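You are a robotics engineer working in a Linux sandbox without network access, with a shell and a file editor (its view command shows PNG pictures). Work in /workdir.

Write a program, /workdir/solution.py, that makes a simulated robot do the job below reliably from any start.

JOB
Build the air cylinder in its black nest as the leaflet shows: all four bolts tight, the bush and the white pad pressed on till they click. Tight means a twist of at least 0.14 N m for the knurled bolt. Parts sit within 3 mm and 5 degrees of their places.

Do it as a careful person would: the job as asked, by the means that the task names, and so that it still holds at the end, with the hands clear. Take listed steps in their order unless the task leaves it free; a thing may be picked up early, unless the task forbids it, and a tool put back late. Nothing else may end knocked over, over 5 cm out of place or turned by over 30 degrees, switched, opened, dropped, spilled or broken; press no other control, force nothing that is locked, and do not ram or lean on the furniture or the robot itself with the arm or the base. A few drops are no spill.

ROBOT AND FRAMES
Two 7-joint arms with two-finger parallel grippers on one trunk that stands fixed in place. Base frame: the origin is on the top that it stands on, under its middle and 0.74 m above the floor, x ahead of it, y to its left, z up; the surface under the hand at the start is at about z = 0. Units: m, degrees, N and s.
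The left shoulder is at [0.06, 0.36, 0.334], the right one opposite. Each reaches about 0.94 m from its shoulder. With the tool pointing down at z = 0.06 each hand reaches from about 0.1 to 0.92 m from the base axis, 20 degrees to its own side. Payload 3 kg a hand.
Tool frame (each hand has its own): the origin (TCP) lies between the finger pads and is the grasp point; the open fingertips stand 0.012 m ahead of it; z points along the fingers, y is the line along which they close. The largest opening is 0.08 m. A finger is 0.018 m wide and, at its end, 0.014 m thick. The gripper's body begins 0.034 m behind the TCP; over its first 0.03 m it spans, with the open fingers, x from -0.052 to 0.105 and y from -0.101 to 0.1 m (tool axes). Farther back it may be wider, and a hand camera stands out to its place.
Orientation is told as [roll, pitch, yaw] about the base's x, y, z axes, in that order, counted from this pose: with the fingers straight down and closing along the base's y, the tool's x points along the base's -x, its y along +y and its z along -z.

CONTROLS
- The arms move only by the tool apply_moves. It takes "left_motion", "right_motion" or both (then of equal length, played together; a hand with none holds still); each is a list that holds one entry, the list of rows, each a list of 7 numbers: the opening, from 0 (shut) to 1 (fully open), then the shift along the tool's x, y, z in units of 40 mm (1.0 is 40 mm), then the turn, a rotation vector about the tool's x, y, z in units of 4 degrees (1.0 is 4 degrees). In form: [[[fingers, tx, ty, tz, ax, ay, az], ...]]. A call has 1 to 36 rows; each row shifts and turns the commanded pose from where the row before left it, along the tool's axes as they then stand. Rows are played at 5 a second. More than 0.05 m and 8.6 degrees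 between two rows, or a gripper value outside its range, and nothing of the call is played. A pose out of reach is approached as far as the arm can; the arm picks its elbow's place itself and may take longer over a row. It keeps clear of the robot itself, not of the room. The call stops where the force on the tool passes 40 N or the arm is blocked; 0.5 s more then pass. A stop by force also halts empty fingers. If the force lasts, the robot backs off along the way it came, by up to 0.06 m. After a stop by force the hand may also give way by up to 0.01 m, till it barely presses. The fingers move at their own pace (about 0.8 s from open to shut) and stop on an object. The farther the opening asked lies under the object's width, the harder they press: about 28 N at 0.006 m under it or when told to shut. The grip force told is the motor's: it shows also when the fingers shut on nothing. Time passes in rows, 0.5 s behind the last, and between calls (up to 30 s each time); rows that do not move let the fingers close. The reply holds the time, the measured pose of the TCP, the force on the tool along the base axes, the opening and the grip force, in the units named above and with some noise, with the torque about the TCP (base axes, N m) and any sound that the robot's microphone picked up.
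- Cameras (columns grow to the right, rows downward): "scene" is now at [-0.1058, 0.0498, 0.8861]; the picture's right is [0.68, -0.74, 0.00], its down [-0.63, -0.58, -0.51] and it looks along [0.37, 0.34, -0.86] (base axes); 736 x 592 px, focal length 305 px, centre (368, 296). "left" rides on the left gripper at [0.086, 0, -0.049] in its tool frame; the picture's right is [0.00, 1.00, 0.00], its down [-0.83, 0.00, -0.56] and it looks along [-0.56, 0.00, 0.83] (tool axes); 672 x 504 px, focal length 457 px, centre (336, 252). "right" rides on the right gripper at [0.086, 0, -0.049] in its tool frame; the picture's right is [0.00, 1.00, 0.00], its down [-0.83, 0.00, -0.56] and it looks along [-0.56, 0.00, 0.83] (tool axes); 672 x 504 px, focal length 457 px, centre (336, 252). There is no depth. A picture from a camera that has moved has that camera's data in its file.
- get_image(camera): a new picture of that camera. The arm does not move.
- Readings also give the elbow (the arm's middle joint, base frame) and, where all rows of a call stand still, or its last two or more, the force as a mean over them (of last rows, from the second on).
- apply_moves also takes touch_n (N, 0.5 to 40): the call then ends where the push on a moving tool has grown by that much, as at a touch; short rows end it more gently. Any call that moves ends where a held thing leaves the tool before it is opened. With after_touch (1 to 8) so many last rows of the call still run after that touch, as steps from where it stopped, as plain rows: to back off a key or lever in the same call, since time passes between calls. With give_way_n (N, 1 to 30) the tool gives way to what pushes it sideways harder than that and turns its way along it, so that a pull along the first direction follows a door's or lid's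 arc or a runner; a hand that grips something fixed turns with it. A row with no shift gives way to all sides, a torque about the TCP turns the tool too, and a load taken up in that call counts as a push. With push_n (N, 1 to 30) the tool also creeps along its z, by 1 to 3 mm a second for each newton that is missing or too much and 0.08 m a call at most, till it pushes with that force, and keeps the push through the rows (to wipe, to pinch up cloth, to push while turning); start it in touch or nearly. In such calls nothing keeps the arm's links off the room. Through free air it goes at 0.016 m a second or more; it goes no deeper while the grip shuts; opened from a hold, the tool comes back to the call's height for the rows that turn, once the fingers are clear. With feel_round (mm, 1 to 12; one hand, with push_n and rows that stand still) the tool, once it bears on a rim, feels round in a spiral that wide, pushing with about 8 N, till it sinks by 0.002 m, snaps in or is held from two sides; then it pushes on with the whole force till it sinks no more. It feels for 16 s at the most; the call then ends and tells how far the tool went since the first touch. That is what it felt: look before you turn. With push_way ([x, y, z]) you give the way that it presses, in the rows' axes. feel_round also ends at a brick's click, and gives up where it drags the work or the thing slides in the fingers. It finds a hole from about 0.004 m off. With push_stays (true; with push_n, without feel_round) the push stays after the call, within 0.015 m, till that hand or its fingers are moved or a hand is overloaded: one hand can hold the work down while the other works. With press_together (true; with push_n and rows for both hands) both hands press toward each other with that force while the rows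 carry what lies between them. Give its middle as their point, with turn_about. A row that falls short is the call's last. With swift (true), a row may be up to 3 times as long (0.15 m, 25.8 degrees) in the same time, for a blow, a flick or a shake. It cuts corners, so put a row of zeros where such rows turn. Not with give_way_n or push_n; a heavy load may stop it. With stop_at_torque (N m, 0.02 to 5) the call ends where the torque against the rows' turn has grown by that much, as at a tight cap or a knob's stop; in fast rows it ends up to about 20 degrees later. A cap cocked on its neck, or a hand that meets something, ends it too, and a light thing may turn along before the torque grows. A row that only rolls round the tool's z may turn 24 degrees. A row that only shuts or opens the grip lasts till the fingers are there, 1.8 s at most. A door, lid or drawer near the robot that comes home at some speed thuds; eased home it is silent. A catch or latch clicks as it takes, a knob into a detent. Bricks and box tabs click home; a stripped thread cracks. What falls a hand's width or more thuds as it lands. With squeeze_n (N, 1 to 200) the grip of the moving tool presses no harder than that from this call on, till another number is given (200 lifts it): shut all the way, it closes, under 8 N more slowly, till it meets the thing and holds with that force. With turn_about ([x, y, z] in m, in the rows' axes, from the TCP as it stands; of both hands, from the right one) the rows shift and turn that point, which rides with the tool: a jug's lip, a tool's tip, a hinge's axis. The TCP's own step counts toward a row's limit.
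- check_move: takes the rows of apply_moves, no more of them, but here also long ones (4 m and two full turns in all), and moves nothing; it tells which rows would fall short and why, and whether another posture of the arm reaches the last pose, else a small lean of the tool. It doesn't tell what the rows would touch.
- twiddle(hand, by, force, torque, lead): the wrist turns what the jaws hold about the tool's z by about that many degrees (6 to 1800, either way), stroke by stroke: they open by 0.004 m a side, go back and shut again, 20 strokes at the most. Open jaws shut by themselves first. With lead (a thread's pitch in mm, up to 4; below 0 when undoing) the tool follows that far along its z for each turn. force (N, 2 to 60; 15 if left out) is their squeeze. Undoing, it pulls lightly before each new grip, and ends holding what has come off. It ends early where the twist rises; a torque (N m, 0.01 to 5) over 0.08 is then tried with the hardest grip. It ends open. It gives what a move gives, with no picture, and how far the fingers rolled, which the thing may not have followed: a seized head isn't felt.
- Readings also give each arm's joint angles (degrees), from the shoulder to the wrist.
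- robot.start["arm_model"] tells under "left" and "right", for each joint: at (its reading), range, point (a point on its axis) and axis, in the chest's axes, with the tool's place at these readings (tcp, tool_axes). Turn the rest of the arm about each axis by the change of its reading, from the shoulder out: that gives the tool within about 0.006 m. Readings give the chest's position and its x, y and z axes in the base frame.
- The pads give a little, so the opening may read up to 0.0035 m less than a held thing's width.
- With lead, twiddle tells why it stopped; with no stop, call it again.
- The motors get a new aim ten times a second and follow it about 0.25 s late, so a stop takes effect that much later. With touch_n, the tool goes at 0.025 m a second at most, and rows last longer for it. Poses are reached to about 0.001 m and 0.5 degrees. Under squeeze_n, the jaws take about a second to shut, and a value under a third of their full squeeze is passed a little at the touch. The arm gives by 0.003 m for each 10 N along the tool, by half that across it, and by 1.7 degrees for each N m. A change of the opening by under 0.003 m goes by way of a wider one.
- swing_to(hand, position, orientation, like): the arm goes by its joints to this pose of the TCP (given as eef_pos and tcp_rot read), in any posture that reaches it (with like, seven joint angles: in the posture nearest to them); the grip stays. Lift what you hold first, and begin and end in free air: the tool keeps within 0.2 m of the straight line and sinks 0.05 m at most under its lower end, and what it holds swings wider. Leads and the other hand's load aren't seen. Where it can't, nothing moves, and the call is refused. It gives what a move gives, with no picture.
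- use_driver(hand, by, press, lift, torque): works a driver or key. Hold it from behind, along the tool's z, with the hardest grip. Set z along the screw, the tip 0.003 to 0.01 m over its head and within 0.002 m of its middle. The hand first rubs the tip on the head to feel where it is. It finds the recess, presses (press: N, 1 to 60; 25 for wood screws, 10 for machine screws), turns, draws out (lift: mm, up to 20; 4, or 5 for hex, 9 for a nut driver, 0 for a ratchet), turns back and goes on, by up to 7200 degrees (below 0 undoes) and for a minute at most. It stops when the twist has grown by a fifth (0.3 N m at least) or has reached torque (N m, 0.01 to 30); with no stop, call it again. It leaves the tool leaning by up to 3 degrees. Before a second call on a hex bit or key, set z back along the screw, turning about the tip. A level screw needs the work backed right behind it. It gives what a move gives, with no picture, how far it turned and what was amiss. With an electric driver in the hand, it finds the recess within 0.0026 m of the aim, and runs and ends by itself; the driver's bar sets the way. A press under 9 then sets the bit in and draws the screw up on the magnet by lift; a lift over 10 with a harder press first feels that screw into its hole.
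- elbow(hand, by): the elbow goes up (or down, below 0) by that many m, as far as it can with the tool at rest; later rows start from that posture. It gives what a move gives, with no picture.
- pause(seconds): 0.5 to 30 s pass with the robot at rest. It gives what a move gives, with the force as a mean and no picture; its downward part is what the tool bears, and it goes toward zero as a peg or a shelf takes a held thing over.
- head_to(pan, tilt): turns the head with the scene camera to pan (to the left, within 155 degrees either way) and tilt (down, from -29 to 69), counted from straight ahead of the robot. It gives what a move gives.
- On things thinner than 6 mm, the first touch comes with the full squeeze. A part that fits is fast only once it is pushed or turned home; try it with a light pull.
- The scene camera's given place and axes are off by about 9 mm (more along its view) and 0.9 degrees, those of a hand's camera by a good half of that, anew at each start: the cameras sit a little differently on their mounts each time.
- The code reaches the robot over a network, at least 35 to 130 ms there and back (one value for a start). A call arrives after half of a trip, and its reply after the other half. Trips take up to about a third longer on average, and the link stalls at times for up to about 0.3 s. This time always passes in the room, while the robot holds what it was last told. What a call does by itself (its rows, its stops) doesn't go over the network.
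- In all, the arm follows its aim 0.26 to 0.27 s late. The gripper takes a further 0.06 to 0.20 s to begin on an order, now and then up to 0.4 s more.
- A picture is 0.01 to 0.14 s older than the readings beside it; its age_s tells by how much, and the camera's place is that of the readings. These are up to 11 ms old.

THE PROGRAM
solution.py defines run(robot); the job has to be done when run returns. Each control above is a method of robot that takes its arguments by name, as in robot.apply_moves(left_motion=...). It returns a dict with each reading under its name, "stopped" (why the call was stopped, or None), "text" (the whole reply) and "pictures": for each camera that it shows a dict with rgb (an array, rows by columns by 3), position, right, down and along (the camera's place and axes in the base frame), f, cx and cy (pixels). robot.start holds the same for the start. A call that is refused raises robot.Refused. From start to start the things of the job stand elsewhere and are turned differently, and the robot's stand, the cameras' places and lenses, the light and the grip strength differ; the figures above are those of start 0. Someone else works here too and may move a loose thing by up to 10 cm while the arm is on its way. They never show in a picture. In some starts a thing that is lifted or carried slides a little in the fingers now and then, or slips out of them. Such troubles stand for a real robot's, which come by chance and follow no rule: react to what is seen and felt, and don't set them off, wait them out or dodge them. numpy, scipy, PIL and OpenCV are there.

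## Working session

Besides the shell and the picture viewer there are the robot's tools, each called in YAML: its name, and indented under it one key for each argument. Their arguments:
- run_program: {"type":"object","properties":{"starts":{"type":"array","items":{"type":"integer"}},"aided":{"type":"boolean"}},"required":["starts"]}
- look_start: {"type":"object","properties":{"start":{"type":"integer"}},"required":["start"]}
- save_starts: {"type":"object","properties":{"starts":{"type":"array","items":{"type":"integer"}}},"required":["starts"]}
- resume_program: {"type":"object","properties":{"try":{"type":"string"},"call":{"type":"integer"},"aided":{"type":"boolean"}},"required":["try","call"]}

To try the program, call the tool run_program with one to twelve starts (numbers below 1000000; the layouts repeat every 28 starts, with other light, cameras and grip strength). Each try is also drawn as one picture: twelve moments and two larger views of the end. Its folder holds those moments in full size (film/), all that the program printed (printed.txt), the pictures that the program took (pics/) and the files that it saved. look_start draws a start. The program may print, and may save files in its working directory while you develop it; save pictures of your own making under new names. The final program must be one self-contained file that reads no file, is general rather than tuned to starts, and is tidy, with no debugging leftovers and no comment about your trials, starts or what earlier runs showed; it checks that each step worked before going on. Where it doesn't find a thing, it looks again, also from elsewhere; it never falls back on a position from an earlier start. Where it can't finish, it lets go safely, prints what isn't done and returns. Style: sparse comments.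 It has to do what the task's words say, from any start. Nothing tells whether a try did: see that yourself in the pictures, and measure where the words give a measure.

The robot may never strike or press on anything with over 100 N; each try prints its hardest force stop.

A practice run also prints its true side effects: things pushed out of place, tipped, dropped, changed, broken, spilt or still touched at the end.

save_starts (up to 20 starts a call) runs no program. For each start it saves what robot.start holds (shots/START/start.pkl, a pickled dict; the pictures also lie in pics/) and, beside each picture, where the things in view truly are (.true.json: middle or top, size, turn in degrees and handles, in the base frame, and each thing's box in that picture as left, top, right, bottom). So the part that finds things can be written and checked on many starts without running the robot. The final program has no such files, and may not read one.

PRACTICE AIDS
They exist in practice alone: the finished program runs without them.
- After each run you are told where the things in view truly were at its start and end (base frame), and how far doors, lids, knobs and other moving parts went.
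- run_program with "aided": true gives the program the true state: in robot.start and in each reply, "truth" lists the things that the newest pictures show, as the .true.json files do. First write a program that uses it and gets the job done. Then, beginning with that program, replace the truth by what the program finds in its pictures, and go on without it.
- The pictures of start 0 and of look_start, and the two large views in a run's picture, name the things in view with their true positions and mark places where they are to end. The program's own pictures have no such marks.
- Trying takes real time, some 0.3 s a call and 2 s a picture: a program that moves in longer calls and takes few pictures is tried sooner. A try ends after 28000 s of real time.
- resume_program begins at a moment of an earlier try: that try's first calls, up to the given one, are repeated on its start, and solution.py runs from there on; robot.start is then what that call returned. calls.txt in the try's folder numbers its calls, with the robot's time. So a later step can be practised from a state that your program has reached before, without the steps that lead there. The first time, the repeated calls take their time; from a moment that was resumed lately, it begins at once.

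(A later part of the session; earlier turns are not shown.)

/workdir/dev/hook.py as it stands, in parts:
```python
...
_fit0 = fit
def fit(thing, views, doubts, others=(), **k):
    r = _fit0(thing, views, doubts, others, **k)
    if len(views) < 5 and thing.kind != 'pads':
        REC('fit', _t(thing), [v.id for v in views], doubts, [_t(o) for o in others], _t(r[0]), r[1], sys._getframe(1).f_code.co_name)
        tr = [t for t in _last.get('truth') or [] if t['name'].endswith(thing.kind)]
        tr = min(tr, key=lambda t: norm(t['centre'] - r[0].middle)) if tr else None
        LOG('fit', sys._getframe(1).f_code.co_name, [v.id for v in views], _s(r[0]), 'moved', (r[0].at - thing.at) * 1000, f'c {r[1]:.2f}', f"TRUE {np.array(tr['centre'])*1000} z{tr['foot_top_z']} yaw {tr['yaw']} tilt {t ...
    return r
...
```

run_program:
  starts: [176,192,172,178,179,180,181,182,184,175,187,171]
  aided: true

```text
start 176: the program ran to its end; ended at 284 s after 192 calls; force stops 0; side effects: none; picture: runs/026_start176/film.png
truly, at the start (base frame, m): rear head middle [0.268, 0.312, 0.012], turned 72.0 degrees; cylinder barrel middle [0.356, 0.334, 0.035], turned 64.0 degrees; piston middle [0.388, 0.434, 0.056], turned 70.0 degrees; magnet ring middle [0.324, 0.478, 0.005], turned 142.0 degrees; return spring middle [0.186, 0.128, 0.02], turned -78.0 degrees; front head middle [0.095, 0.112, 0.011], turned -150.0 degrees; wiper ring middle [0.189, 0.194, 0.005], turned 72.0 degrees; guide bush middle [0.342, -0.067, 0.011], turned 174.0 degrees; clamp pad middle [0.422, 0.173, 0.011], turned 143.0 degrees; knurled bolt middle [0.399, 0.12, 0.067], turned 102.0 degrees; knurled bolt middle [0.408, 0.075, 0.067], turned 102.0 degrees; knurled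 bolt middle [0.418, 0.031, 0.067], turned 102.0 degrees; knurled bolt middle [0.429, -0.013, 0.067], turned 102.0 degrees; leaflet middle [0.574, 0.287, 0.133], turned -88.0 degrees; bolt block middle [0.413, 0.053, 0.028], turned -78.0 degrees
truly, at the end (base frame, m): cushion ring middle [0.147, 0.488, 0.005], turned -134.0 degrees; cylinder barrel middle [0.356, 0.334, 0.035], turned 64.0 degrees; piston middle [0.388, 0.434, 0.056], turned 70.0 degrees; magnet ring middle [0.324, 0.478, 0.005], turned 142.0 degrees; return spring middle [0.186, 0.128, 0.02], turned -78.0 degrees; front head middle [0.095, 0.112, 0.011], turned -150.0 degrees; guide bush middle [0.342, -0.067, 0.011], turned 174.0 degrees; knurled bolt middle [0.409, 0.076, 0.067], turned 102.0 degrees; knurled bolt middle [0.418, 0.032, 0.067], turned 102.0 degrees; knurled bolt middle [0.428, -0.012, 0.067], turned 102.0 degrees; bolt block middle [0.414, 0.054, 0.028], turned -78.0 degrees; leaflet middle [0.574, 0.287, 0.133], turned -88.0 degrees
.py", line 965, in <genexpr>
    yield from ((fit(replace(pose, axes=pose.axes @ spin), views, doubts, others, 4)[0], 0.9) for spin in spins)
                 ~~~^^^^^^^^^^^^^^^^^^^^^^^^^^^^^^^^^^^^^^^^^^^^^^^^^^^^^^^^^^^^^^^^
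TypeError: fit() takes from 3 to 4 positional arguments but 5 were given

start 192: the program ran to its end; ended at 146 s after 109 calls; force stops 0; side effects: none; picture: runs/026_start192/film.png
truly, at the start (base frame, m): rear head middle [0.214, 0.321, 0.012], turned -176.0 degrees; cushion ring middle [0.248, 0.183, 0.005], turned -3.0 degrees; piston middle [0.351, 0.578, 0.056], turned 174.0 degrees; front head middle [0.356, 0.483, 0.011], turned 8.0 degrees; clamp pad middle [0.457, 0.414, 0.011], turned 38.0 degrees; knurled bolt middle [0.378, 0.229, 0.067], turned 106.0 degrees; knurled bolt middle [0.39, 0.185, 0.067], turned 106.0 degrees; knurled bolt middle [0.403, 0.142, 0.067], turned 106.0 degrees; knurled bolt middle [0.417, 0.099, 0.067], turned 106.0 degrees; leaflet middle [0.584, -0.31, 0.133], turned -90.0 degrees; leaflet middle [0.594, 0.405, 0.133], turned -90.0 degrees; thumb nut middle [0.355, -0.398, 0.01], turned 90.0 degrees; bolt block middle [0.397, 0.164, 0.028], turned -74.0 degrees; thumb nut middle [0.355, -0.46, 0.01], turned 90.0 degrees; clamp collar middle [0.29, -0.397, 0.005], turned 90.0 degrees; clamp collar middle [0.29, -0.449, 0.005], turned 90.0 degrees
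truly, at the end (base frame, m): rear head middle [0.263, 0.398, 0.019], turned -108.0 degrees; cushion ring middle [0.248, 0.183, 0.005], turned -3.0 degrees; cylinder barrel middle [0.092, 0.47, 0.035], turned -158.0 degrees; piston middle [0.351, 0.578, 0.056], turned 174.0 degrees; magnet ring middle [0.175, 0.54, 0.005], turned -94.0 degrees; front head middle [0.356, 0.483, 0.011], turned 8.0 degrees; wiper ring middle [0.22, 0.4, 0.005], turned 119.0 degrees; guide bush middle [0.193, 0.473, 0.011], turned 70.0 degrees; clamp pad middle [0.457, 0.414, 0.011], turned 38.0 degrees; knurled bolt middle [0.378, 0.229, 0.067], turned 106.0 degrees; knurled bolt middle [0.39, 0.185, 0.067], turned 106.0 degrees; knurled bolt middle [0.403, 0.142, 0.067], turned 106.0 degrees; knurled bolt middle [0.417, 0.099, 0.067], turned 106.0 degrees; bolt block middle [0.397, 0.164, 0.028], turned -74.0 degrees; leaflet middle [0.594, 0.405, 0.133], turned -90.0 degrees; probe cradle middle [0.215, 0.024, 0.012], turned -87.0 degrees
the rear head has left the fingers
.py", line 965, in <genexpr>
    yield from ((fit(replace(pose, axes=pose.axes @ spin), views, doubts, others, 4)[0], 0.9) for spin in spins)
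                 ~~~^^^^^^^^^^^^^^^^^^^^^^^^^^^^^^^^^^^^^^^^^^^^^^^^^^^^^^^^^^^^^^^^
TypeError: fit() takes from 3 to 4 positional arguments but 5 were given

start 172: the program ran to its end; ended at 1957 s after 1184 calls; force stops 3, the hardest at 40 N; side effects: none; picture: runs/026_start172/film.png
truly, at the start (base frame, m): rear head middle [0.392, 0.646, 0.012], turned 113.0 degrees; cushion ring middle [0.235, 0.346, 0.005], turned 71.0 degrees; cylinder barrel middle [0.431, 0.336, 0.035], turned 38.0 degrees; piston middle [0.408, 0.441, 0.056], turned -30.0 degrees; return spring middle [0.204, 0.219, 0.02], turned -51.0 degrees; front head middle [0.315, 0.243, 0.011], turned -129.0 degrees; wiper ring middle [0.295, 0.137, 0.005], turned -65.0 degrees; clamp pad middle [0.119, 0.175, 0.011], turned 44.0 degrees; knurled bolt middle [0.445, 0.235, 0.067], turned 86.0 degrees; knurled bolt middle [0.441, 0.189, 0.067], turned 86.0 degrees; knurled bolt middle [0.438, 0.144, 0.067], turned 86.0 degrees; knurled bolt middle [0.436, 0.099, 0.067], turned 86.0 degrees; bolt block middle [0.44, 0.167, 0.028], turned -94.0 degrees; leaflet middle [0.59, 0.393, 0.133], turned -90.0 degrees; spark guard middle [0.36, -0.007, 0.029], turned -86.0 degrees; end stop middle [0.3, -0.025, 0.018], turned 90.0 degrees
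truly, at the end (base frame, m): rear head middle [0.322, 0.365, 0.02], turned -89.0 degrees; cylinder barrel middle [0.33, 0.365, 0.061], turned -154.0 degrees; piston middle [0.33, 0.365, 0.088], turned -46.0 degrees; front head middle [0.33, 0.365, 0.101], turned -90.0 degrees; wiper ring middle [0.33, 0.365, 0.126], turned -63.0 degrees; guide bush middle [0.33, 0.365, 0.111], turned 21.0 degrees; clamp pad middle [0.061, 0.183, 0.011], turned 41.0 degrees; knurled bolt middle [0.308, 0.386, 0.079], turned 160.0 degrees; knurled bolt middle [0.352, 0.344, 0.079], turned 54.0 degrees; knurled bolt middle [0.309, 0.343, 0.079], turned -112.0 degrees; knurled bolt middle [0.351, 0.387, 0.079], turned 78.0 degrees; probe cradle middle [0.215, 0.024, 0.012], turned -87.0 degrees; probe cradle middle [0.215, -0.036, 0.012], turned -92.0 degrees; bolt block middle [0.44, 0.167, 0.028], turned -94.0 degrees; short metal probe middle [0.195, -0.235, 0.026], turned -90.0 degrees; small probe rest middle [0.195, -0.235, 0.014], turned -90.0 degrees
the pad is no longer where it was
.py", line 965, in <genexpr>
    yield from ((fit(replace(pose, axes=pose.axes @ spin), views, doubts, others, 4)[0], 0.9) for spin in spins)
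                 ~~~^^^^^^^^^^^^^^^^^^^^^^^^^^^^^^^^^^^^^^^^^^^^^^^^^^^^^^^^^^^^^^^^
TypeError: fit() takes from 3 to 4 positional arguments but 5 were given

start 178: the program ran to its end; ended at 123 s after 97 calls; force stops 0; side effects: none; picture: runs/026_start178/film.png
truly, at the start (base frame, m): rear head middle [0.197, 0.219, 0.012], turned 118.0 degrees; cylinder barrel middle [0.294, 0.435, 0.035], turned -91.0 degrees; piston middle [0.445, 0.258, 0.056], turned 46.0 degrees; return spring middle [0.392, 0.413, 0.02], turned -155.0 degrees; front head middle [0.308, 0.17, 0.011], turned 100.0 degrees; wiper ring middle [0.083, 0.08, 0.005], turned 38.0 degrees; guide bush middle [0.159, 0.099, 0.011], turned -163.0 degrees; clamp pad middle [0.24, 0.126, 0.011], turned -27.0 degrees; knurled bolt middle [0.409, 0.131, 0.067], turned 88.0 degrees; knurled bolt middle [0.407, 0.085, 0.067], turned 88.0 degrees; knurled bolt middle [0.406, 0.04, 0.067], turned 88.0 degrees; knurled bolt middle [0.405, -0.005, 0.067], turned 88.0 degrees; bolt block middle [0.407, 0.063, 0.028], turned -92.0 degrees; leaflet middle [0.594, 0.305, 0.133], turned -90.0 degrees; spark guard middle [0.36, -0.107, 0.029], turned -86.0 degrees
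truly, at the end (base frame, m): rear head middle [0.097, 0.186, 0.029], turned 114.0 degrees; cushion ring middle [0.125, 0.471, 0.005], turned -34.0 degrees; cylinder barrel middle [0.294, 0.435, 0.035], turned -91.0 degrees; piston middle [0.445, 0.258, 0.056], turned 46.0 degrees; magnet ring middle [0.265, 0.52, 0.005], turned -52.0 degrees; return spring middle [0.392, 0.413, 0.02], turned -155.0 degrees; front head middle [0.308, 0.17, 0.011], turned 100.0 degrees; wiper ring middle [0.083, 0.08, 0.005], turned 38.0 degrees; guide bush middle [0.159, 0.099, 0.011], turned -163.0 degrees; clamp pad middle [0.24, 0.126, 0.011], turned -27.0 degrees; knurled bolt middle [0.409, 0.131, 0.067], turned 88.0 degrees; knurled bolt middle [0.407, 0.085, 0.067], turned 88.0 degrees; knurled bolt middle [0.406, 0.04, 0.067], turned 88.0 degrees; knurled bolt middle [0.405, -0.005, 0.067], turned 88.0 degrees; bolt block middle [0.407, 0.063, 0.028], turned -92.0 degrees; probe cradle middle [0.215, -0.076, 0.012], turned -87.0 degrees
the rear head has left the fingers
.py", line 965, in <genexpr>
    yield from ((fit(replace(pose, axes=pose.axes @ spin), views, doubts, others, 4)[0], 0.9) for spin in spins)
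                 ~~~^^^^^^^^^^^^^^^^^^^^^^^^^^^^^^^^^^^^^^^^^^^^^^^^^^^^^^^^^^^^^^^^
TypeError: fit() takes from 3 to 4 positional arguments but 5 were given

start 179: the program ran to its end; ended at 290 s after 194 calls; force stops 0; side effects: none; picture: runs/026_start179/film.png
truly, at the start (base frame, m): rear head middle [0.334, 0.558, 0.012], turned 102.0 degrees; magnet ring middle [0.347, 0.466, 0.005], turned -10.0 degrees; return spring middle [0.373, 0.265, 0.02], turned -52.0 degrees; front head middle [0.427, 0.487, 0.011], turned -101.0 degrees; wiper ring middle [0.164, 0.265, 0.005], turned -148.0 degrees; guide bush middle [0.432, 0.172, 0.011], turned -97.0 degrees; clamp pad middle [0.417, 0.09, 0.011], turned 15.0 degrees; knurled bolt middle [0.273, 0.229, 0.067], turned 86.0 degrees; knurled bolt middle [0.269, 0.183, 0.067], turned 86.0 degrees; knurled bolt middle [0.266, 0.139, 0.067], turned 86.0 degrees; knurled bolt middle [0.264, 0.093, 0.067], turned 86.0 degrees; leaflet middle [0.577, 0.38, 0.133], turned -90.0 degrees; spark guard middle [0.36, -0.007, 0.029], turned -86.0 degrees; end stop middle [0.3, -0.025, 0.018], turned 90.0 degrees; leaflet middle [0.584, -0.31, 0.133], turned -90.0 degrees; bolt block middle [0.268, 0.161, 0.028], turned -94.0 degrees
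truly, at the end (base frame, m): rear head middle [0.322, 0.365, 0.02], turned -90.0 degrees; cushion ring middle [0.179, 0.391, 0.005], turned -132.0 degrees; cylinder barrel middle [0.163, 0.465, 0.035], turned 152.0 degrees; piston middle [0.212, 0.559, 0.056], turned -79.0 degrees; magnet ring middle [0.347, 0.466, 0.005], turned -10.0 degrees; return spring middle [0.373, 0.265, 0.02], turned -52.0 degrees; front head middle [0.427, 0.487, 0.011], turned -101.0 degrees; wiper ring middle [0.164, 0.265, 0.005], turned -148.0 degrees; clamp pad middle [0.417, 0.09, 0.011], turned 15.0 degrees; knurled bolt middle [0.274, 0.23, 0.067], turned 82.0 degrees; knurled bolt middle [0.27, 0.184, 0.067], turned 85.0 degrees; knurled bolt middle [0.266, 0.139, 0.067], turned 85.0 degrees; knurled bolt middle [0.263, 0.094, 0.067], turned 85.0 degrees; bolt block middle [0.268, 0.161, 0.028], turned -95.0 degrees; probe cradle middle [0.215, 0.024, 0.012], turned -87.0 degrees; leaflet middle [0.577, 0.38, 0.133], turned -90.0 degrees
the bolt met something above the table
the bolt met something above the table
.py", line 965, in <genexpr>
    yield from ((fit(replace(pose, axes=pose.axes @ spin), views, doubts, others, 4)[0], 0.9) for spin in spins)
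                 ~~~^^^^^^^^^^^^^^^^^^^^^^^^^^^^^^^^^^^^^^^^^^^^^^^^^^^^^^^^^^^^^^^^
TypeError: fit() takes from 3 to 4 positional arguments but 5 were given

start 180: the program ran to its end; ended at 262 s after 180 calls; force stops 0; side effects: none; picture: runs/026_start180/film.png
truly, at the start (base frame, m): rear head middle [0.263, 0.52, 0.012], turned 167.0 degrees; cylinder barrel middle [0.434, 0.371, 0.035], turned -13.0 degrees; piston middle [0.15, 0.21, 0.056], turned 122.0 degrees; magnet ring middle [0.227, 0.355, 0.005], turned 12.0 degrees; return spring middle [0.435, 0.53, 0.02], turned -118.0 degrees; front head middle [0.215, 0.017, 0.011], turned -132.0 degrees; wiper ring middle [0.451, 0.217, 0.005], turned -177.0 degrees; guide bush middle [0.36, 0.38, 0.011], turned 117.0 degrees; clamp pad middle [0.277, 0.172, 0.011], turned 59.0 degrees; knurled bolt middle [0.335, 0.147, 0.067], turned 110.0 degrees; knurled bolt middle [0.35, 0.104, 0.067], turned 110.0 degrees; knurled bolt middle [0.366, 0.061, 0.067], turned 110.0 degrees; knurled bolt middle [0.382, 0.019, 0.067], turned 110.0 degrees; leaflet middle [0.593, 0.318, 0.133], turned -91.0 degrees; bolt block middle [0.358, 0.083, 0.028], turned -70.0 degrees; spark guard middle [0.36, -0.107, 0.029], turned -86.0 degrees
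truly, at the end (base frame, m): rear head middle [0.322, 0.265, 0.02], turned -90.0 degrees; cushion ring middle [0.168, 0.376, 0.005], turned 73.0 degrees; cylinder barrel middle [0.434, 0.371, 0.035], turned -13.0 degrees; piston middle [0.15, 0.21, 0.056], turned 122.0 degrees; magnet ring middle [0.227, 0.355, 0.005], turned 12.0 degrees; return spring middle [0.435, 0.53, 0.02], turned -118.0 degrees; front head middle [0.215, 0.017, 0.011], turned -132.0 degrees; wiper ring middle [0.451, 0.217, 0.005], turned -177.0 degrees; guide bush middle [0.36, 0.38, 0.011], turned 117.0 degrees; clamp pad middle [0.277, 0.172, 0.011], turned 59.0 degrees; knurled bolt middle [0.336, 0.146, 0.067], turned 110.0 degrees; knurled bolt middle [0.351, 0.104, 0.067], turned 110.0 degrees; knurled bolt middle [0.366, 0.062, 0.067], turned 110.0 degrees; knurled bolt middle [0.381, 0.019, 0.067], turned 110.0 degrees; leaflet middle [0.593, 0.318, 0.133], turned -91.0 degrees; bolt block middle [0.358, 0.083, 0.028], turned -70.0 degrees
.py", line 965, in <genexpr>
    yield from ((fit(replace(pose, axes=pose.axes @ spin), views, doubts, others, 4)[0], 0.9) for spin in spins)
                 ~~~^^^^^^^^^^^^^^^^^^^^^^^^^^^^^^^^^^^^^^^^^^^^^^^^^^^^^^^^^^^^^^^^
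TypeError: fit() takes from 3 to 4 positional arguments but 5 were given

start 181: the program ran to its end; ended at 152 s after 113 calls; force stops 0; side effects: none; picture: runs/026_start181/film.png
truly, at the start (base frame, m): rear head middle [0.42, 0.372, 0.012], turned -94.0 degrees; cushion ring middle [0.154, 0.228, 0.005], turned -127.0 degrees; cylinder barrel middle [0.32, 0.471, 0.035], turned 124.0 degrees; piston middle [0.243, 0.378, 0.056], turned -177.0 degrees; front head middle [0.284, 0.083, 0.011], turned 133.0 degrees; wiper ring middle [0.196, 0.158, 0.005], turned 173.0 degrees; guide bush middle [0.367, -0.045, 0.011], turned -108.0 degrees; clamp pad middle [0.152, 0.142, 0.011], turned -141.0 degrees; knurled bolt middle [0.382, 0.152, 0.067], turned 112.0 degrees; knurled bolt middle [0.399, 0.109, 0.067], turned 112.0 degrees; knurled bolt middle [0.416, 0.067, 0.067], turned 112.0 degrees; knurled bolt middle [0.434, 0.025, 0.067], turned 112.0 degrees; leaflet middle [0.593, 0.279, 0.133], turned -90.0 degrees; bolt block middle [0.408, 0.088, 0.028], turned -68.0 degrees; spark guard middle [0.36, -0.107, 0.029], turned -86.0 degrees
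truly, at the end (base frame, m): rear head middle [0.37, 0.354, 0.012], turned 157.0 degrees; cushion ring middle [0.154, 0.228, 0.005], turned -127.0 degrees; cylinder barrel middle [0.32, 0.471, 0.035], turned 124.0 degrees; piston middle [0.243, 0.378, 0.056], turned -177.0 degrees; return spring middle [0.243, 0.514, 0.02], turned -161.0 degrees; front head middle [0.284, 0.083, 0.011], turned 133.0 degrees; wiper ring middle [0.196, 0.158, 0.005], turned 173.0 degrees; guide bush middle [0.367, -0.045, 0.011], turned -108.0 degrees; clamp pad middle [0.152, 0.142, 0.011], turned -141.0 degrees; knurled bolt middle [0.382, 0.152, 0.067], turned 112.0 degrees; knurled bolt middle [0.399, 0.109, 0.067], turned 112.0 degrees; knurled bolt middle [0.416, 0.067, 0.067], turned 112.0 degrees; knurled bolt middle [0.434, 0.025, 0.067], turned 112.0 degrees; leaflet middle [0.593, 0.279, 0.133], turned -90.0 degrees; bolt block middle [0.408, 0.088, 0.028], turned -68.0 degrees
test drop rear head
.py", line 965, in <genexpr>
    yield from ((fit(replace(pose, axes=pose.axes @ spin), views, doubts, others, 4)[0], 0.9) for spin in spins)
                 ~~~^^^^^^^^^^^^^^^^^^^^^^^^^^^^^^^^^^^^^^^^^^^^^^^^^^^^^^^^^^^^^^^^
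TypeError: fit() takes from 3 to 4 positional arguments but 5 were given

start 182: the program ran to its end; ended at 251 s after 180 calls; force stops 0; side effects: none; picture: runs/026_start182/film.png
truly, at the start (base frame, m): rear head middle [0.418, 0.525, 0.012], turned -49.0 degrees; cushion ring middle [0.462, 0.275, 0.005], turned 15.0 degrees; cylinder barrel middle [0.226, 0.11, 0.035], turned 149.0 degrees; piston middle [0.428, 0.423, 0.056], turned -142.0 degrees; magnet ring middle [0.173, 0.336, 0.005], turned 93.0 degrees; return spring middle [0.371, 0.404, 0.02], turned 38.0 degrees; front head middle [0.167, 0.227, 0.011], turned -172.0 degrees; wiper ring middle [0.375, 0.354, 0.005], turned 20.0 degrees; guide bush middle [0.299, 0.393, 0.011], turned 140.0 degrees; clamp pad middle [0.445, -0.042, 0.011], turned 147.0 degrees; knurled bolt middle [0.45, 0.169, 0.067], turned 81.0 degrees; knurled bolt middle [0.443, 0.124, 0.067], turned 81.0 degrees; knurled bolt middle [0.436, 0.079, 0.067], turned 81.0 degrees; knurled bolt middle [0.43, 0.034, 0.067], turned 81.0 degrees; leaflet middle [0.596, 0.306, 0.133], turned -90.0 degrees; bolt block middle [0.439, 0.101, 0.028], turned -99.0 degrees
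truly, at the end (base frame, m): rear head middle [0.311, 0.048, 0.012], turned -36.0 degrees; cylinder barrel middle [0.226, 0.11, 0.035], turned 149.0 degrees; piston middle [0.428, 0.423, 0.056], turned -142.0 degrees; magnet ring middle [0.173, 0.336, 0.005], turned 93.0 degrees; return spring middle [0.371, 0.404, 0.02], turned 38.0 degrees; front head middle [0.167, 0.227, 0.011], turned -172.0 degrees; guide bush middle [0.299, 0.393, 0.011], turned 140.0 degrees; clamp pad middle [0.445, -0.042, 0.011], turned 147.0 degrees; knurled bolt middle [0.45, 0.169, 0.067], turned 81.0 degrees; knurled bolt middle [0.443, 0.124, 0.067], turned 81.0 degrees; knurled bolt middle [0.436, 0.079, 0.067], turned 81.0 degrees; knurled bolt middle [0.43, 0.034, 0.067], turned 81.0 degrees; bolt block middle [0.439, 0.101, 0.028], turned -99.0 degrees; leaflet middle [0.596, 0.306, 0.133], turned -90.0 degrees; spark guard middle [0.36, -0.107, 0.029], turned -86.0 degrees; probe cradle middle [0.215, -0.076, 0.012], turned -87.0 degrees
the rear head has left the fingers
.py", line 965, in <genexpr>
    yield from ((fit(replace(pose, axes=pose.axes @ spin), views, doubts, others, 4)[0], 0.9) for spin in spins)
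                 ~~~^^^^^^^^^^^^^^^^^^^^^^^^^^^^^^^^^^^^^^^^^^^^^^^^^^^^^^^^^^^^^^^^
TypeError: fit() takes from 3 to 4 positional arguments but 5 were given

start 184: the program ran to its end; ended at 231 s after 163 calls; force stops 0; side effects: none; picture: runs/026_start184/film.png
truly, at the start (base frame, m): rear head middle [0.389, 0.438, 0.012], turned 176.0 degrees; piston middle [0.446, 0.261, 0.056], turned -64.0 degrees; return spring middle [0.287, 0.397, 0.02], turned 100.0 degrees; front head middle [0.128, 0.041, 0.011], turned 1.0 degrees; wiper ring middle [0.51, 0.062, 0.005], turned 11.0 degrees; guide bush middle [0.291, 0.121, 0.011], turned -143.0 degrees; clamp pad middle [0.452, 0.002, 0.011], turned 1.0 degrees; knurled bolt middle [0.422, 0.187, 0.067], turned 79.0 degrees; knurled bolt middle [0.412, 0.142, 0.067], turned 79.0 degrees; knurled bolt middle [0.404, 0.098, 0.067], turned 79.0 degrees; knurled bolt middle [0.396, 0.053, 0.067], turned 79.0 degrees; bolt block middle [0.408, 0.12, 0.028], turned -101.0 degrees; leaflet middle [0.591, 0.307, 0.133], turned -92.0 degrees; spark guard middle [0.36, -0.107, 0.029], turned -86.0 degrees; end stop middle [0.3, -0.125, 0.018], turned 90.0 degrees; probe cradle middle [0.215, -0.076, 0.012], turned -87.0 degrees
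truly, at the end (base frame, m): rear head middle [0.323, 0.265, 0.02], turned -90.0 degrees; cushion ring middle [0.33, 0.243, 0.037], turned 162.0 degrees; cylinder barrel middle [0.196, 0.401, 0.035], turned 50.0 degrees; piston middle [0.446, 0.261, 0.056], turned -64.0 degrees; return spring middle [0.287, 0.397, 0.02], turned 100.0 degrees; front head middle [0.128, 0.041, 0.011], turned 1.0 degrees; wiper ring middle [0.51, 0.062, 0.005], turned 11.0 degrees; guide bush middle [0.291, 0.121, 0.011], turned -143.0 degrees; clamp pad middle [0.452, 0.002, 0.011], turned 1.0 degrees; knurled bolt middle [0.422, 0.187, 0.067], turned 79.0 degrees; knurled bolt middle [0.412, 0.142, 0.067], turned 79.0 degrees; knurled bolt middle [0.404, 0.098, 0.067], turned 79.0 degrees; knurled bolt middle [0.396, 0.053, 0.067], turned 79.0 degrees; bolt block middle [0.408, 0.12, 0.028], turned -101.0 degrees; leaflet middle [0.591, 0.307, 0.133], turned -92.0 degrees; spark guard middle [0.36, -0.107, 0.029], turned -86.0 degrees
test drop cushion ring
.py", line 965, in <genexpr>
    yield from ((fit(replace(pose, axes=pose.axes @ spin), views, doubts, others, 4)[0], 0.9) for spin in spins)
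                 ~~~^^^^^^^^^^^^^^^^^^^^^^^^^^^^^^^^^^^^^^^^^^^^^^^^^^^^^^^^^^^^^^^^
TypeError: fit() takes from 3 to 4 positional arguments but 5 were given

start 175: the program ran to its end; ended at 198 s after 139 calls; force stops 0; side effects: none; picture: runs/026_start175/film.png
truly, at the start (base frame, m): cushion ring middle [0.449, 0.284, 0.005], turned 46.0 degrees; cylinder barrel middle [0.341, 0.606, 0.035], turned -154.0 degrees; piston middle [0.359, 0.703, 0.056], turned 94.0 degrees; return spring middle [0.454, 0.414, 0.02], turned 85.0 degrees; front head middle [0.469, 0.152, 0.011], turned -73.0 degrees; guide bush middle [0.283, 0.302, 0.011], turned 13.0 degrees; clamp pad middle [0.392, 0.435, 0.011], turned 171.0 degrees; knurled bolt middle [0.371, 0.368, 0.067], turned 96.0 degrees; knurled bolt middle [0.375, 0.322, 0.067], turned 96.0 degrees; knurled bolt middle [0.38, 0.278, 0.067], turned 96.0 degrees; knurled bolt middle [0.386, 0.233, 0.067], turned 96.0 degrees; leaflet middle [0.594, 0.505, 0.133], turned -90.0 degrees; spark guard middle [0.36, 0.093, 0.029], turned -86.0 degrees; bolt block middle [0.377, 0.3, 0.028], turned -84.0 degrees; end stop middle [0.3, 0.075, 0.018], turned 90.0 degrees; leaflet middle [0.584, -0.21, 0.133], turned -90.0 degrees
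truly, at the end (base frame, m): rear head middle [0.322, 0.465, 0.02], turned -90.0 degrees; cushion ring middle [0.544, 0.259, 0.005], turned 53.0 degrees; cylinder barrel middle [0.341, 0.606, 0.035], turned -154.0 degrees; piston middle [0.359, 0.703, 0.056], turned 94.0 degrees; return spring middle [0.454, 0.414, 0.02], turned 85.0 degrees; front head middle [0.469, 0.152, 0.011], turned -73.0 degrees; guide bush middle [0.283, 0.302, 0.011], turned 13.0 degrees; clamp pad middle [0.392, 0.435, 0.011], turned 171.0 degrees; knurled bolt middle [0.371, 0.368, 0.067], turned 96.0 degrees; knurled bolt middle [0.375, 0.322, 0.067], turned 96.0 degrees; knurled bolt middle [0.38, 0.278, 0.067], turned 96.0 degrees; knurled bolt middle [0.386, 0.233, 0.067], turned 96.0 degrees; bolt block middle [0.377, 0.3, 0.028], turned -84.0 degrees; spark guard middle [0.36, 0.093, 0.029], turned -86.0 degrees; end stop middle [0.3, 0.075, 0.018], turned 90.0 degrees; probe cradle middle [0.215, 0.124, 0.012], turned -87.0 degrees
the cushion ring is no longer where it was
.py", line 965, in <genexpr>
    yield from ((fit(replace(pose, axes=pose.axes @ spin), views, doubts, others, 4)[0], 0.9) for spin in spins)
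                 ~~~^^^^^^^^^^^^^^^^^^^^^^^^^^^^^^^^^^^^^^^^^^^^^^^^^^^^^^^^^^^^^^^^
TypeError: fit() takes from 3 to 4 positional arguments but 5 were given

start 187: the program ran to its end; ended at 438 s after 332 calls; force stops 0; side effects: none; picture: runs/026_start187/film.png
truly, at the start (base frame, m): rear head middle [0.222, 0.414, 0.012], turned 152.0 degrees; cushion ring middle [0.19, 0.176, 0.005], turned -66.0 degrees; cylinder barrel middle [0.337, 0.358, 0.035], turned 15.0 degrees; piston middle [0.169, 0.257, 0.056], turned -166.0 degrees; magnet ring middle [0.284, 0.513, 0.005], turned 66.0 degrees; return spring middle [0.315, 0.458, 0.02], turned 117.0 degrees; front head middle [0.396, 0.064, 0.011], turned 83.0 degrees; wiper ring middle [0.091, 0.122, 0.005], turned 169.0 degrees; guide bush middle [0.369, 0.209, 0.011], turned 120.0 degrees; clamp pad middle [0.129, 0.182, 0.011], turned -35.0 degrees; knurled bolt middle [0.301, 0.135, 0.067], turned 96.0 degrees; knurled bolt middle [0.306, 0.089, 0.067], turned 96.0 degrees; knurled bolt middle [0.311, 0.044, 0.067], turned 96.0 degrees; knurled bolt middle [0.317, -0.001, 0.067], turned 96.0 degrees; leaflet middle [0.534, -0.41, 0.133], turned -90.0 degrees; leaflet middle [0.529, 0.353, 0.133], turned -92.0 degrees
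truly, at the end (base frame, m): rear head middle [0.273, 0.265, 0.02], turned -90.0 degrees; cylinder barrel middle [0.28, 0.266, 0.061], turned 29.0 degrees; piston middle [0.28, 0.266, 0.088], turned 163.0 degrees; magnet ring middle [0.28, 0.266, 0.051], turned 100.0 degrees; return spring middle [0.261, 0.163, 0.01], turned -9.0 degrees; front head middle [0.396, 0.064, 0.011], turned 83.0 degrees; wiper ring middle [0.091, 0.122, 0.005], turned 169.0 degrees; guide bush middle [0.369, 0.209, 0.011], turned 120.0 degrees; clamp pad middle [0.129, 0.182, 0.011], turned -35.0 degrees; knurled bolt middle [0.301, 0.135, 0.067], turned 96.0 degrees; knurled bolt middle [0.306, 0.089, 0.067], turned 96.0 degrees; knurled bolt middle [0.311, 0.044, 0.067], turned 96.0 degrees; knurled bolt middle [0.317, -0.001, 0.067], turned 96.0 degrees; bolt block middle [0.308, 0.067, 0.028], turned -84.0 degrees; leaflet middle [0.529, 0.353, 0.133], turned -92.0 degrees; probe cradle middle [0.165, -0.076, 0.012], turned -87.0 degrees
test drop spring
^^^^^^^^^^^^^^^^^^^^^^^^^^^^^^^
  File "solution.py", line 968, in fallen_candidates
    yield fit(fit(pose, views, doubts, others, 5)[0], views, doubts / 2, others, 5)[0], 0.8
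              ~~~^^^^^^^^^^^^^^^^^^^^^^^^^^^^^^^^
TypeError: fit() takes from 3 to 4 positional arguments but 5 were given

start 171: the program ran to its end; ended at 329 s after 244 calls; force stops 0; side effects: none; picture: runs/026_start171/film.png
truly, at the start (base frame, m): rear head middle [0.382, 0.493, 0.012], turned 140.0 degrees; cushion ring middle [0.425, 0.604, 0.005], turned 62.0 degrees; cylinder barrel middle [0.225, 0.644, 0.035], turned 165.0 degrees; magnet ring middle [0.49, 0.607, 0.005], turned -172.0 degrees; return spring middle [0.284, 0.529, 0.02], turned 138.0 degrees; front head middle [0.251, 0.249, 0.011], turned -73.0 degrees; wiper ring middle [0.161, 0.229, 0.005], turned -22.0 degrees; guide bush middle [0.085, 0.228, 0.011], turned -25.0 degrees; clamp pad middle [0.278, 0.139, 0.011], turned -75.0 degrees; knurled bolt middle [0.397, 0.202, 0.067], turned 77.0 degrees; knurled bolt middle [0.386, 0.157, 0.067], turned 77.0 degrees; knurled bolt middle [0.376, 0.113, 0.067], turned 77.0 degrees; knurled bolt middle [0.366, 0.069, 0.067], turned 77.0 degrees; bolt block middle [0.381, 0.135, 0.028], turned -103.0 degrees; spark guard middle [0.36, -0.007, 0.029], turned -86.0 degrees; leaflet middle [0.574, 0.347, 0.133], turned -89.0 degrees
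truly, at the end (base frame, m): rear head middle [0.322, 0.365, 0.02], turned -90.0 degrees; cushion ring middle [0.33, 0.364, 0.027], turned -5.0 degrees; cylinder barrel middle [0.33, 0.364, 0.061], turned -105.0 degrees; piston middle [0.261, 0.442, 0.056], turned -54.0 degrees; magnet ring middle [0.49, 0.607, 0.005], turned -172.0 degrees; return spring middle [0.284, 0.529, 0.02], turned 138.0 degrees; front head middle [0.251, 0.249, 0.011], turned -73.0 degrees; wiper ring middle [0.161, 0.229, 0.005], turned -22.0 degrees; guide bush middle [0.085, 0.228, 0.011], turned -25.0 degrees; clamp pad middle [0.278, 0.139, 0.011], turned -75.0 degrees; knurled bolt middle [0.397, 0.202, 0.067], turned 77.0 degrees; knurled bolt middle [0.386, 0.157, 0.067], turned 77.0 degrees; knurled bolt middle [0.376, 0.113, 0.067], turned 77.0 degrees; knurled bolt middle [0.366, 0.069, 0.067], turned 77.0 degrees; leaflet middle [0.574, 0.347, 0.133], turned -89.0 degrees; bolt block middle [0.381, 0.135, 0.028], turned -103.0 degrees
test drop piston
.py", line 965, in <genexpr>
    yield from ((fit(replace(pose, axes=pose.axes @ spin), views, doubts, others, 4)[0], 0.9) for spin in spins)
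                 ~~~^^^^^^^^^^^^^^^^^^^^^^^^^^^^^^^^^^^^^^^^^^^^^^^^^^^^^^^^^^^^^^^^
TypeError: fit() takes from 3 to 4 positional arguments but 5 were given
```

```bash
cd /workdir && sed -i 's/^def fit(thing, views, doubts, others=(), \*\*k):/def fit(thing, views, doubts, others=(), *a, **k):/; s/r = _fit0(thing, views, doubts, others, \*\*k)/r = _fit0(thing, views, doubts, others, *a, **k)/' dev/hook.py && sed -i "s/if len(views) < 5 and thing.kind != 'pads':/if len(views) < 2 and thing.kind != 'pads' and sys._getframe(1).f_code.co_name not in ('<genexpr>', 'fallen_candidates'):/" dev/hook.py; cat dev/lg.sh dev/st.sh; dev/lg.sh 026_start172 '====|>> (run_down|tighten)|TROUBLE|force on|END' 170
```

```text
#!/bin/bash
# lg.sh rundir regex [width]
grep -E "$2" /workdir/runs/$1/log.txt | sed -E -e 's/"(left|right) joints allow[^]]*\],? ?//' -e 's/\{\}//' -e "s/ ${NT:-T}\[[^]]*\]//" -e 's/  */ /g' -e 's/\[ /[/g' -e 's/\. /  /g' -e 's/\.\]/]/g' -e 's/  */ /g' -e 's/ \]/]/g' -e 's/ r\[[^]]*\]//' -e "s/, 'push_way': \[[^]]*\]//" -e 's/stopped in row ([0-9]+) \([a-z ]*\): the force on the tool changed[^{]*/TOUCH /' -e 's/ lean \[0 0\]//' -e "s/'//g" | { if [ -z "$Q" ]; then sed -E 's/( w[0-9.]+) q\[[^]]*\]/\1/'; else cat; fi; } | cut -c1-${3:-220}
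#!/bin/bash
# st.sh rundir from to [exclude regex] [width]
sed -n "/==== step $2 /,/==== step $3 /p" /workdir/runs/$1/log.txt | grep -v -E "pause|swing [lr] dq${4:+|$4}" | sed -E -e 's/\{\}//' -e "s/ ${NT:-T}\[[^]]*\]//" -e 's/  */ /g' -e 's/\[ /[/g' -e 's/\. /  /g' -e 's/\.\]/]/g' -e 's/  */ /g' -e 's/ \]/]/g' -e 's/ r\[[^]]*\]//' -e "s/, 'push_way': \[[^]]*\]//" -e 's/stopped in row ([0-9]+) \([a-z ]*\): the force on the tool changed[^{]*/TOUCH /' -e 's/ lean \[0 0\]//' -e "s/'//g" -e 's/ [0-9]+s / /' -e 's/-0([] ])/0\1/g' -e 's/ d\[0 0 0\]//' | { if [ -z "$Q" ]; then sed -E 's/( w[0-9.]+) q\[[^]]*\]/\1/'; else cat; fi; } | cut -c1-${5:-200}
==== step 0 rear head after call 75 real 179 cpu 20
 152 204s apply l touch_n: 6.0 o0 d[5.9 -0.1 18] -> [329.9 371.1 38.1] [0.5 -18.2 -90.1] F[0.8 0.8 -1.6] w58.1 stopped in row 5 (left hand): the force on the tool passed 
 153 205s apply l push_n: 10.0 o0 d[0 0 0] -> [329.5 371.3 38.6] [0 -18.2 -90.1] F[-0.6 -4.4 -0.5] w58.1 stopped in row 3 (left hand): the force on the tool passed its li
 154 206s apply l o66 d[0 0 0] -> [329.7 371.3 37.1] [0.3 -18.3 -90.1] F[-0.3 0.1 3] w71.6 stopped in row 1 (left hand): the force on the tool passed its limit at 40 N (t
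==== step 1 cushion ring after call 158 real 362 cpu 35
 205 272s apply r touch_n: 4.0 o0 d[2.3 0.1 22.9] -> [321.7 363.3 44.9] [0 -5.5 -164.9] F[-0.1 -1.4 0.4] w0.0 TOUCH 
==== step 2 barrel after call 210 real 436 cpu 38
 243 317s apply r touch_n: 6.0 o0 d[0 0.1 15.3] -> [330.7 365.9 89.1] [-0.1 0 30.2] F[0.1 -0.6 -0.8] w37.5 TOUCH 
 247 337s apply r touch_n: 6.0 o0 d[0 -0.1 5.2] -> [329.7 362.4 85.8] [1.4 -0.4 31.5] F[-1.1 0.5 0.8] w37.1 TOUCH 
==== step 3 piston after call 253 real 538 cpu 40
 291 397s apply l touch_n: 6.0 o0 d[-30.1 0.1 67.1] -> [330.8 364.4 134.4] [-0.2 24.2 -7.4] F[0.3 0.2 -0.4] w9.6 TOUCH 
==== step 4 magnet ring after call 297 real 599 cpu 46
==== step 5 spring after call 333 real 646 cpu 54
==== step 6 front head after call 380 real 698 cpu 56
 411 555s apply r touch_n: 6.0 o0 d[13.3 0 61.6] -> [330.6 364.5 118.3] [0.1 -11.9 89.8] F[-0.7 -0.3 -2] w57.8 TOUCH 
 415 575s apply r touch_n: 6.0 o0 d[1 0 4.7] -> [329.8 364.1 113.7] [0.1 -12 89.7] F[-0.7 0.5 0.5] w57.8 TOUCH 
==== step 7 bush after call 421 real 809 cpu 59
 470 676s apply l touch_n: 6.0 o0 d[21.5 0.3 48.7] -> [331.7 364.7 126.9] [-0.1 -23.6 -172.5] F[0.6 0.1 0.3] w22.7 TOUCH 
 494 716s apply r touch_n: 4.0 o13 d[-0 0 76] -> [329.3 364.9 133.4] [0.1 0.1 30] F[0.3 0.6 1] w12.7 TOUCH {heard: snap}
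==== step 8 bolt after call 495 real 957 cpu 98
 529 768s apply r touch_n: 6.0 o0 d[9.5 1.5 86] -> [351 385.8 145.3] [-1 -6.4 67.6] F[-0.9 -1.3 0.7] w17.0 TOUCH 
==== step 9 bolt after call 535 real 1026 cpu 103
 568 823s apply r touch_n: 6.0 o0 d[0.1 -0.4 87] -> [308.7 344.3 144.1] [0.1 0 -104.9] F[-0.9 -0.9 0.9] w17.2 TOUCH 
==== step 10 bolt after call 574 real 1089 cpu 106
 604 874s apply r touch_n: 6.0 o0 d[0.1 -0.2 86.8] -> [351.7 344 143.9] [0 -0.1 90] F[0.2 -2 0.4] w17.0 TOUCH 
==== step 11 bolt after call 610 real 1139 cpu 108
 640 925s apply r touch_n: 6.0 o0 d[9 0.1 86] -> [308.7 387 144.7] [0 -6.1 112.7] F[-0.3 -0.5 0.3] w17.3 TOUCH 
>> run_down bolt 1 
>> run_down bolt 2
>> run_down bolt 3
>> run_down bolt 4
>> run_down bolt 1
>> tighten bolt 1
>> tighten bolt 2
>> tighten bolt 3
>> tighten bolt 4
>> tighten bolt 1
>> tighten bolt 2
>> tighten bolt 3
>> tighten bolt 4
>> tighten bolt 1
>> tighten bolt 2
>> tighten bolt 3
>> tighten bolt 4
>> tighten bolt 1
>> tighten bolt 2
>> tighten bolt 3
>> tighten bolt 4
>> tighten bolt 1
>> tighten bolt 2
>> tighten bolt 3
>> tighten bolt 4
==== step 12 wiper ring after call 1110 real 2804 cpu 125
 1143 1884s apply r touch_n: 6.0 o0 d[-0.1 0 16.3] -> [330.4 361.3 156.8] [-0.1 0.5 97.4] F[0.2 0.2 0.8] w19.3 TOUCH 
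==== step 13 pad after call 1156 real 3017 cpu 126
!! TROUBLE in take the pad is no longer where it was
END real 3055.54647064209
```

```bash
cd /workdir && dev/st.sh 026_start172 0 1 "" 230 | tail -32
```

```text
 99 apply l o0 d[-21.6 0 -66.6] -> [386.9 637.3 100.3] [0.2 -18.1 113] F[-0.3 0.2 -2.6] w58.1 
 err [0 -0.7 0.2] [0 0.2 0] foot [384.4 642.9 70.2]
fit fit_held [101] rear head [384.9 642.9 70.1] yaw -156.9 lean [0.1 0] moved [0.3 -0.3 -0.1] c 0.38 TRUE [392 646 82] z[0.07, 0.094] yaw 113.0 tilt 0
fit fit_held [101] rear head [385 642.7 70.1] yaw -156.9 lean [0.1 0] moved [0.3 -0.5 -0.1] c 0.38 TRUE [392 646 82] z[0.07, 0.094] yaw 113.0 tilt 0
fit fit_held [101] rear head [385 642.7 70.1] yaw -156.9 lean [0.1 0] moved [0.3 -0.5 -0.1] c 0.38 TRUE [392 646 82] z[0.07, 0.094] yaw 113.0 tilt 0
>> put rear head stance rear head left rise 45 [329.7 371.1 38.1] [0 -18 -90] q[-64 -12 66 171 67 32 -152] cost 5.6 held [0 0 19]
fit fit_held [145] rear head [329.7 365.9 53.3] yaw 0.2 lean [0.1 -0.3] moved [0.2 0.1 0] c 0.56 TRUE [322 366 65] z[0.053, 0.077] yaw -90.0 tilt 0
fit fit_held [145] rear head [329.7 365.9 53.3] yaw 0.2 lean [0.1 -0.3] moved [0.2 0.2 0] c 0.56 TRUE [322 366 65] z[0.053, 0.077] yaw -90.0 tilt 0
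fit fit_held [145] rear head [329.7 365.9 53.3] yaw 0.2 lean [0.1 -0.3] moved [0.2 0.2 0] c 0.56 TRUE [322 366 65] z[0.053, 0.077] yaw -90.0 tilt 0
fit locate [145] nest [329.4 364.9 0] yaw 0.1 moved [-0.3 -0.3 0] c 0.35 
 146 apply l o0 d[-0.5 -0.4 0.2] -> [328.9 370.6 83] [0.5 -18.3 -90.1] F[0 0 -2.4] w58.1 
 err [-0.5 0.1 -0.1] [0 -0.3 0.2] foot [329.2 365 52.8]
 147 apply l touch_n: 5.0 o0 d[8.4 -0.1 25.5] -> [329.5 370.3 56.1] [0.4 -18.2 -90] F[-0.1 0.4 -3.1] w58.1 
 err [0.1 -0.2 -0.1] [0.1 -0.2 0.2] foot [329.7 364.8 25.9]
fit fit_held [149] rear head [329.5 364.6 26.5] yaw 0.3 lean [-0.2 0.1] moved [0 0 0] c 0.56 TRUE [322 365 38] z[0.026, 0.05] yaw -90.0 tilt 0
fit fit_held [149] rear head [329.5 364.6 26.5] yaw 0.3 lean [-0.2 0.1] moved [0 0 0] c 0.56 TRUE [322 365 38] z[0.026, 0.05] yaw -90.0 tilt 0
fit fit_held [149] rear head [329.5 364.6 26.5] yaw 0.3 lean [-0.2 0.1] moved [0 0 0] c 0.56 TRUE [322 365 38] z[0.026, 0.05] yaw -90.0 tilt 0
fit locate [149] nest [329.6 364.9 0] yaw 0.1 moved [0.2 0 0] c 0.36 
 150 apply l o0 d[0 0.2 0] -> [329.3 370.1 56.1] [0.4 -18.3 -90.1] F[0.2 -1 -2] w58.1 
 err [-0.2 -0.4 -0.1] [0 -0.2 0.2] foot [329.5 364.5 25.9]
 151 apply l touch_n: 5.0 o0 d[1.3 0 3.8] -> [329.3 370 52.1] [0.4 -18.3 -90.1] F[-1 -0.2 -1.5] w58.1 
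 err [-0.2 -0.5 -0.1] [0 -0.2 0.2] foot [329.5 364.4 21.9]
 152 apply l touch_n: 6.0 o0 d[5.9 -0.1 18] -> [329.9 371.1 38.1] [0.5 -18.2 -90.1] F[0.8 0.8 -1.6] w58.1 stopped in row 5 (left hand): the force on the tool passed its limit at 40 N (the readings are from after the 
 err [0.4 0.6 4.8] [0.1 -0.3 0.2] foot [330.2 365.6 7.9]
 153 apply l push_n: 10.0 o0 -> [329.5 371.3 38.6] [0 -18.2 -90.1] F[-0.6 -4.4 -0.5] w58.1 stopped in row 3 (left hand): the force on the tool passed its limit at 40 N (the readings are from after the 
 154 apply l o66 -> [329.7 371.3 37.1] [0.3 -18.3 -90.1] F[-0.3 0.1 3] w71.6 stopped in row 1 (left hand): the force on the tool passed its limit at 40 N (the readings are from after the 
>> confirm rear head 
 155 apply l o66 d[-14.4 0.2 -43.6] -> [328.9 370.8 83] [0.3 -18.2 -90.1] F[0.1 0 -0.5] w66.4 
 err [-0.8 -0.5 -0.1] [0.1 0 0]
 156 apply l o80 -> [329 371 82.9] [0.3 -18.3 -90.1] F[0.5 -0.1 0.6] w79.3 
fit locate [158] rear head [329.9 364.9 8] yaw 0.0 moved [0.3 0.1 0] c 0.50 TRUE [322 365 20] z[0.008, 0.032] yaw -90.0 tilt 0
==== step 1 cushion ring after call 158 real 362 cpu 35
```

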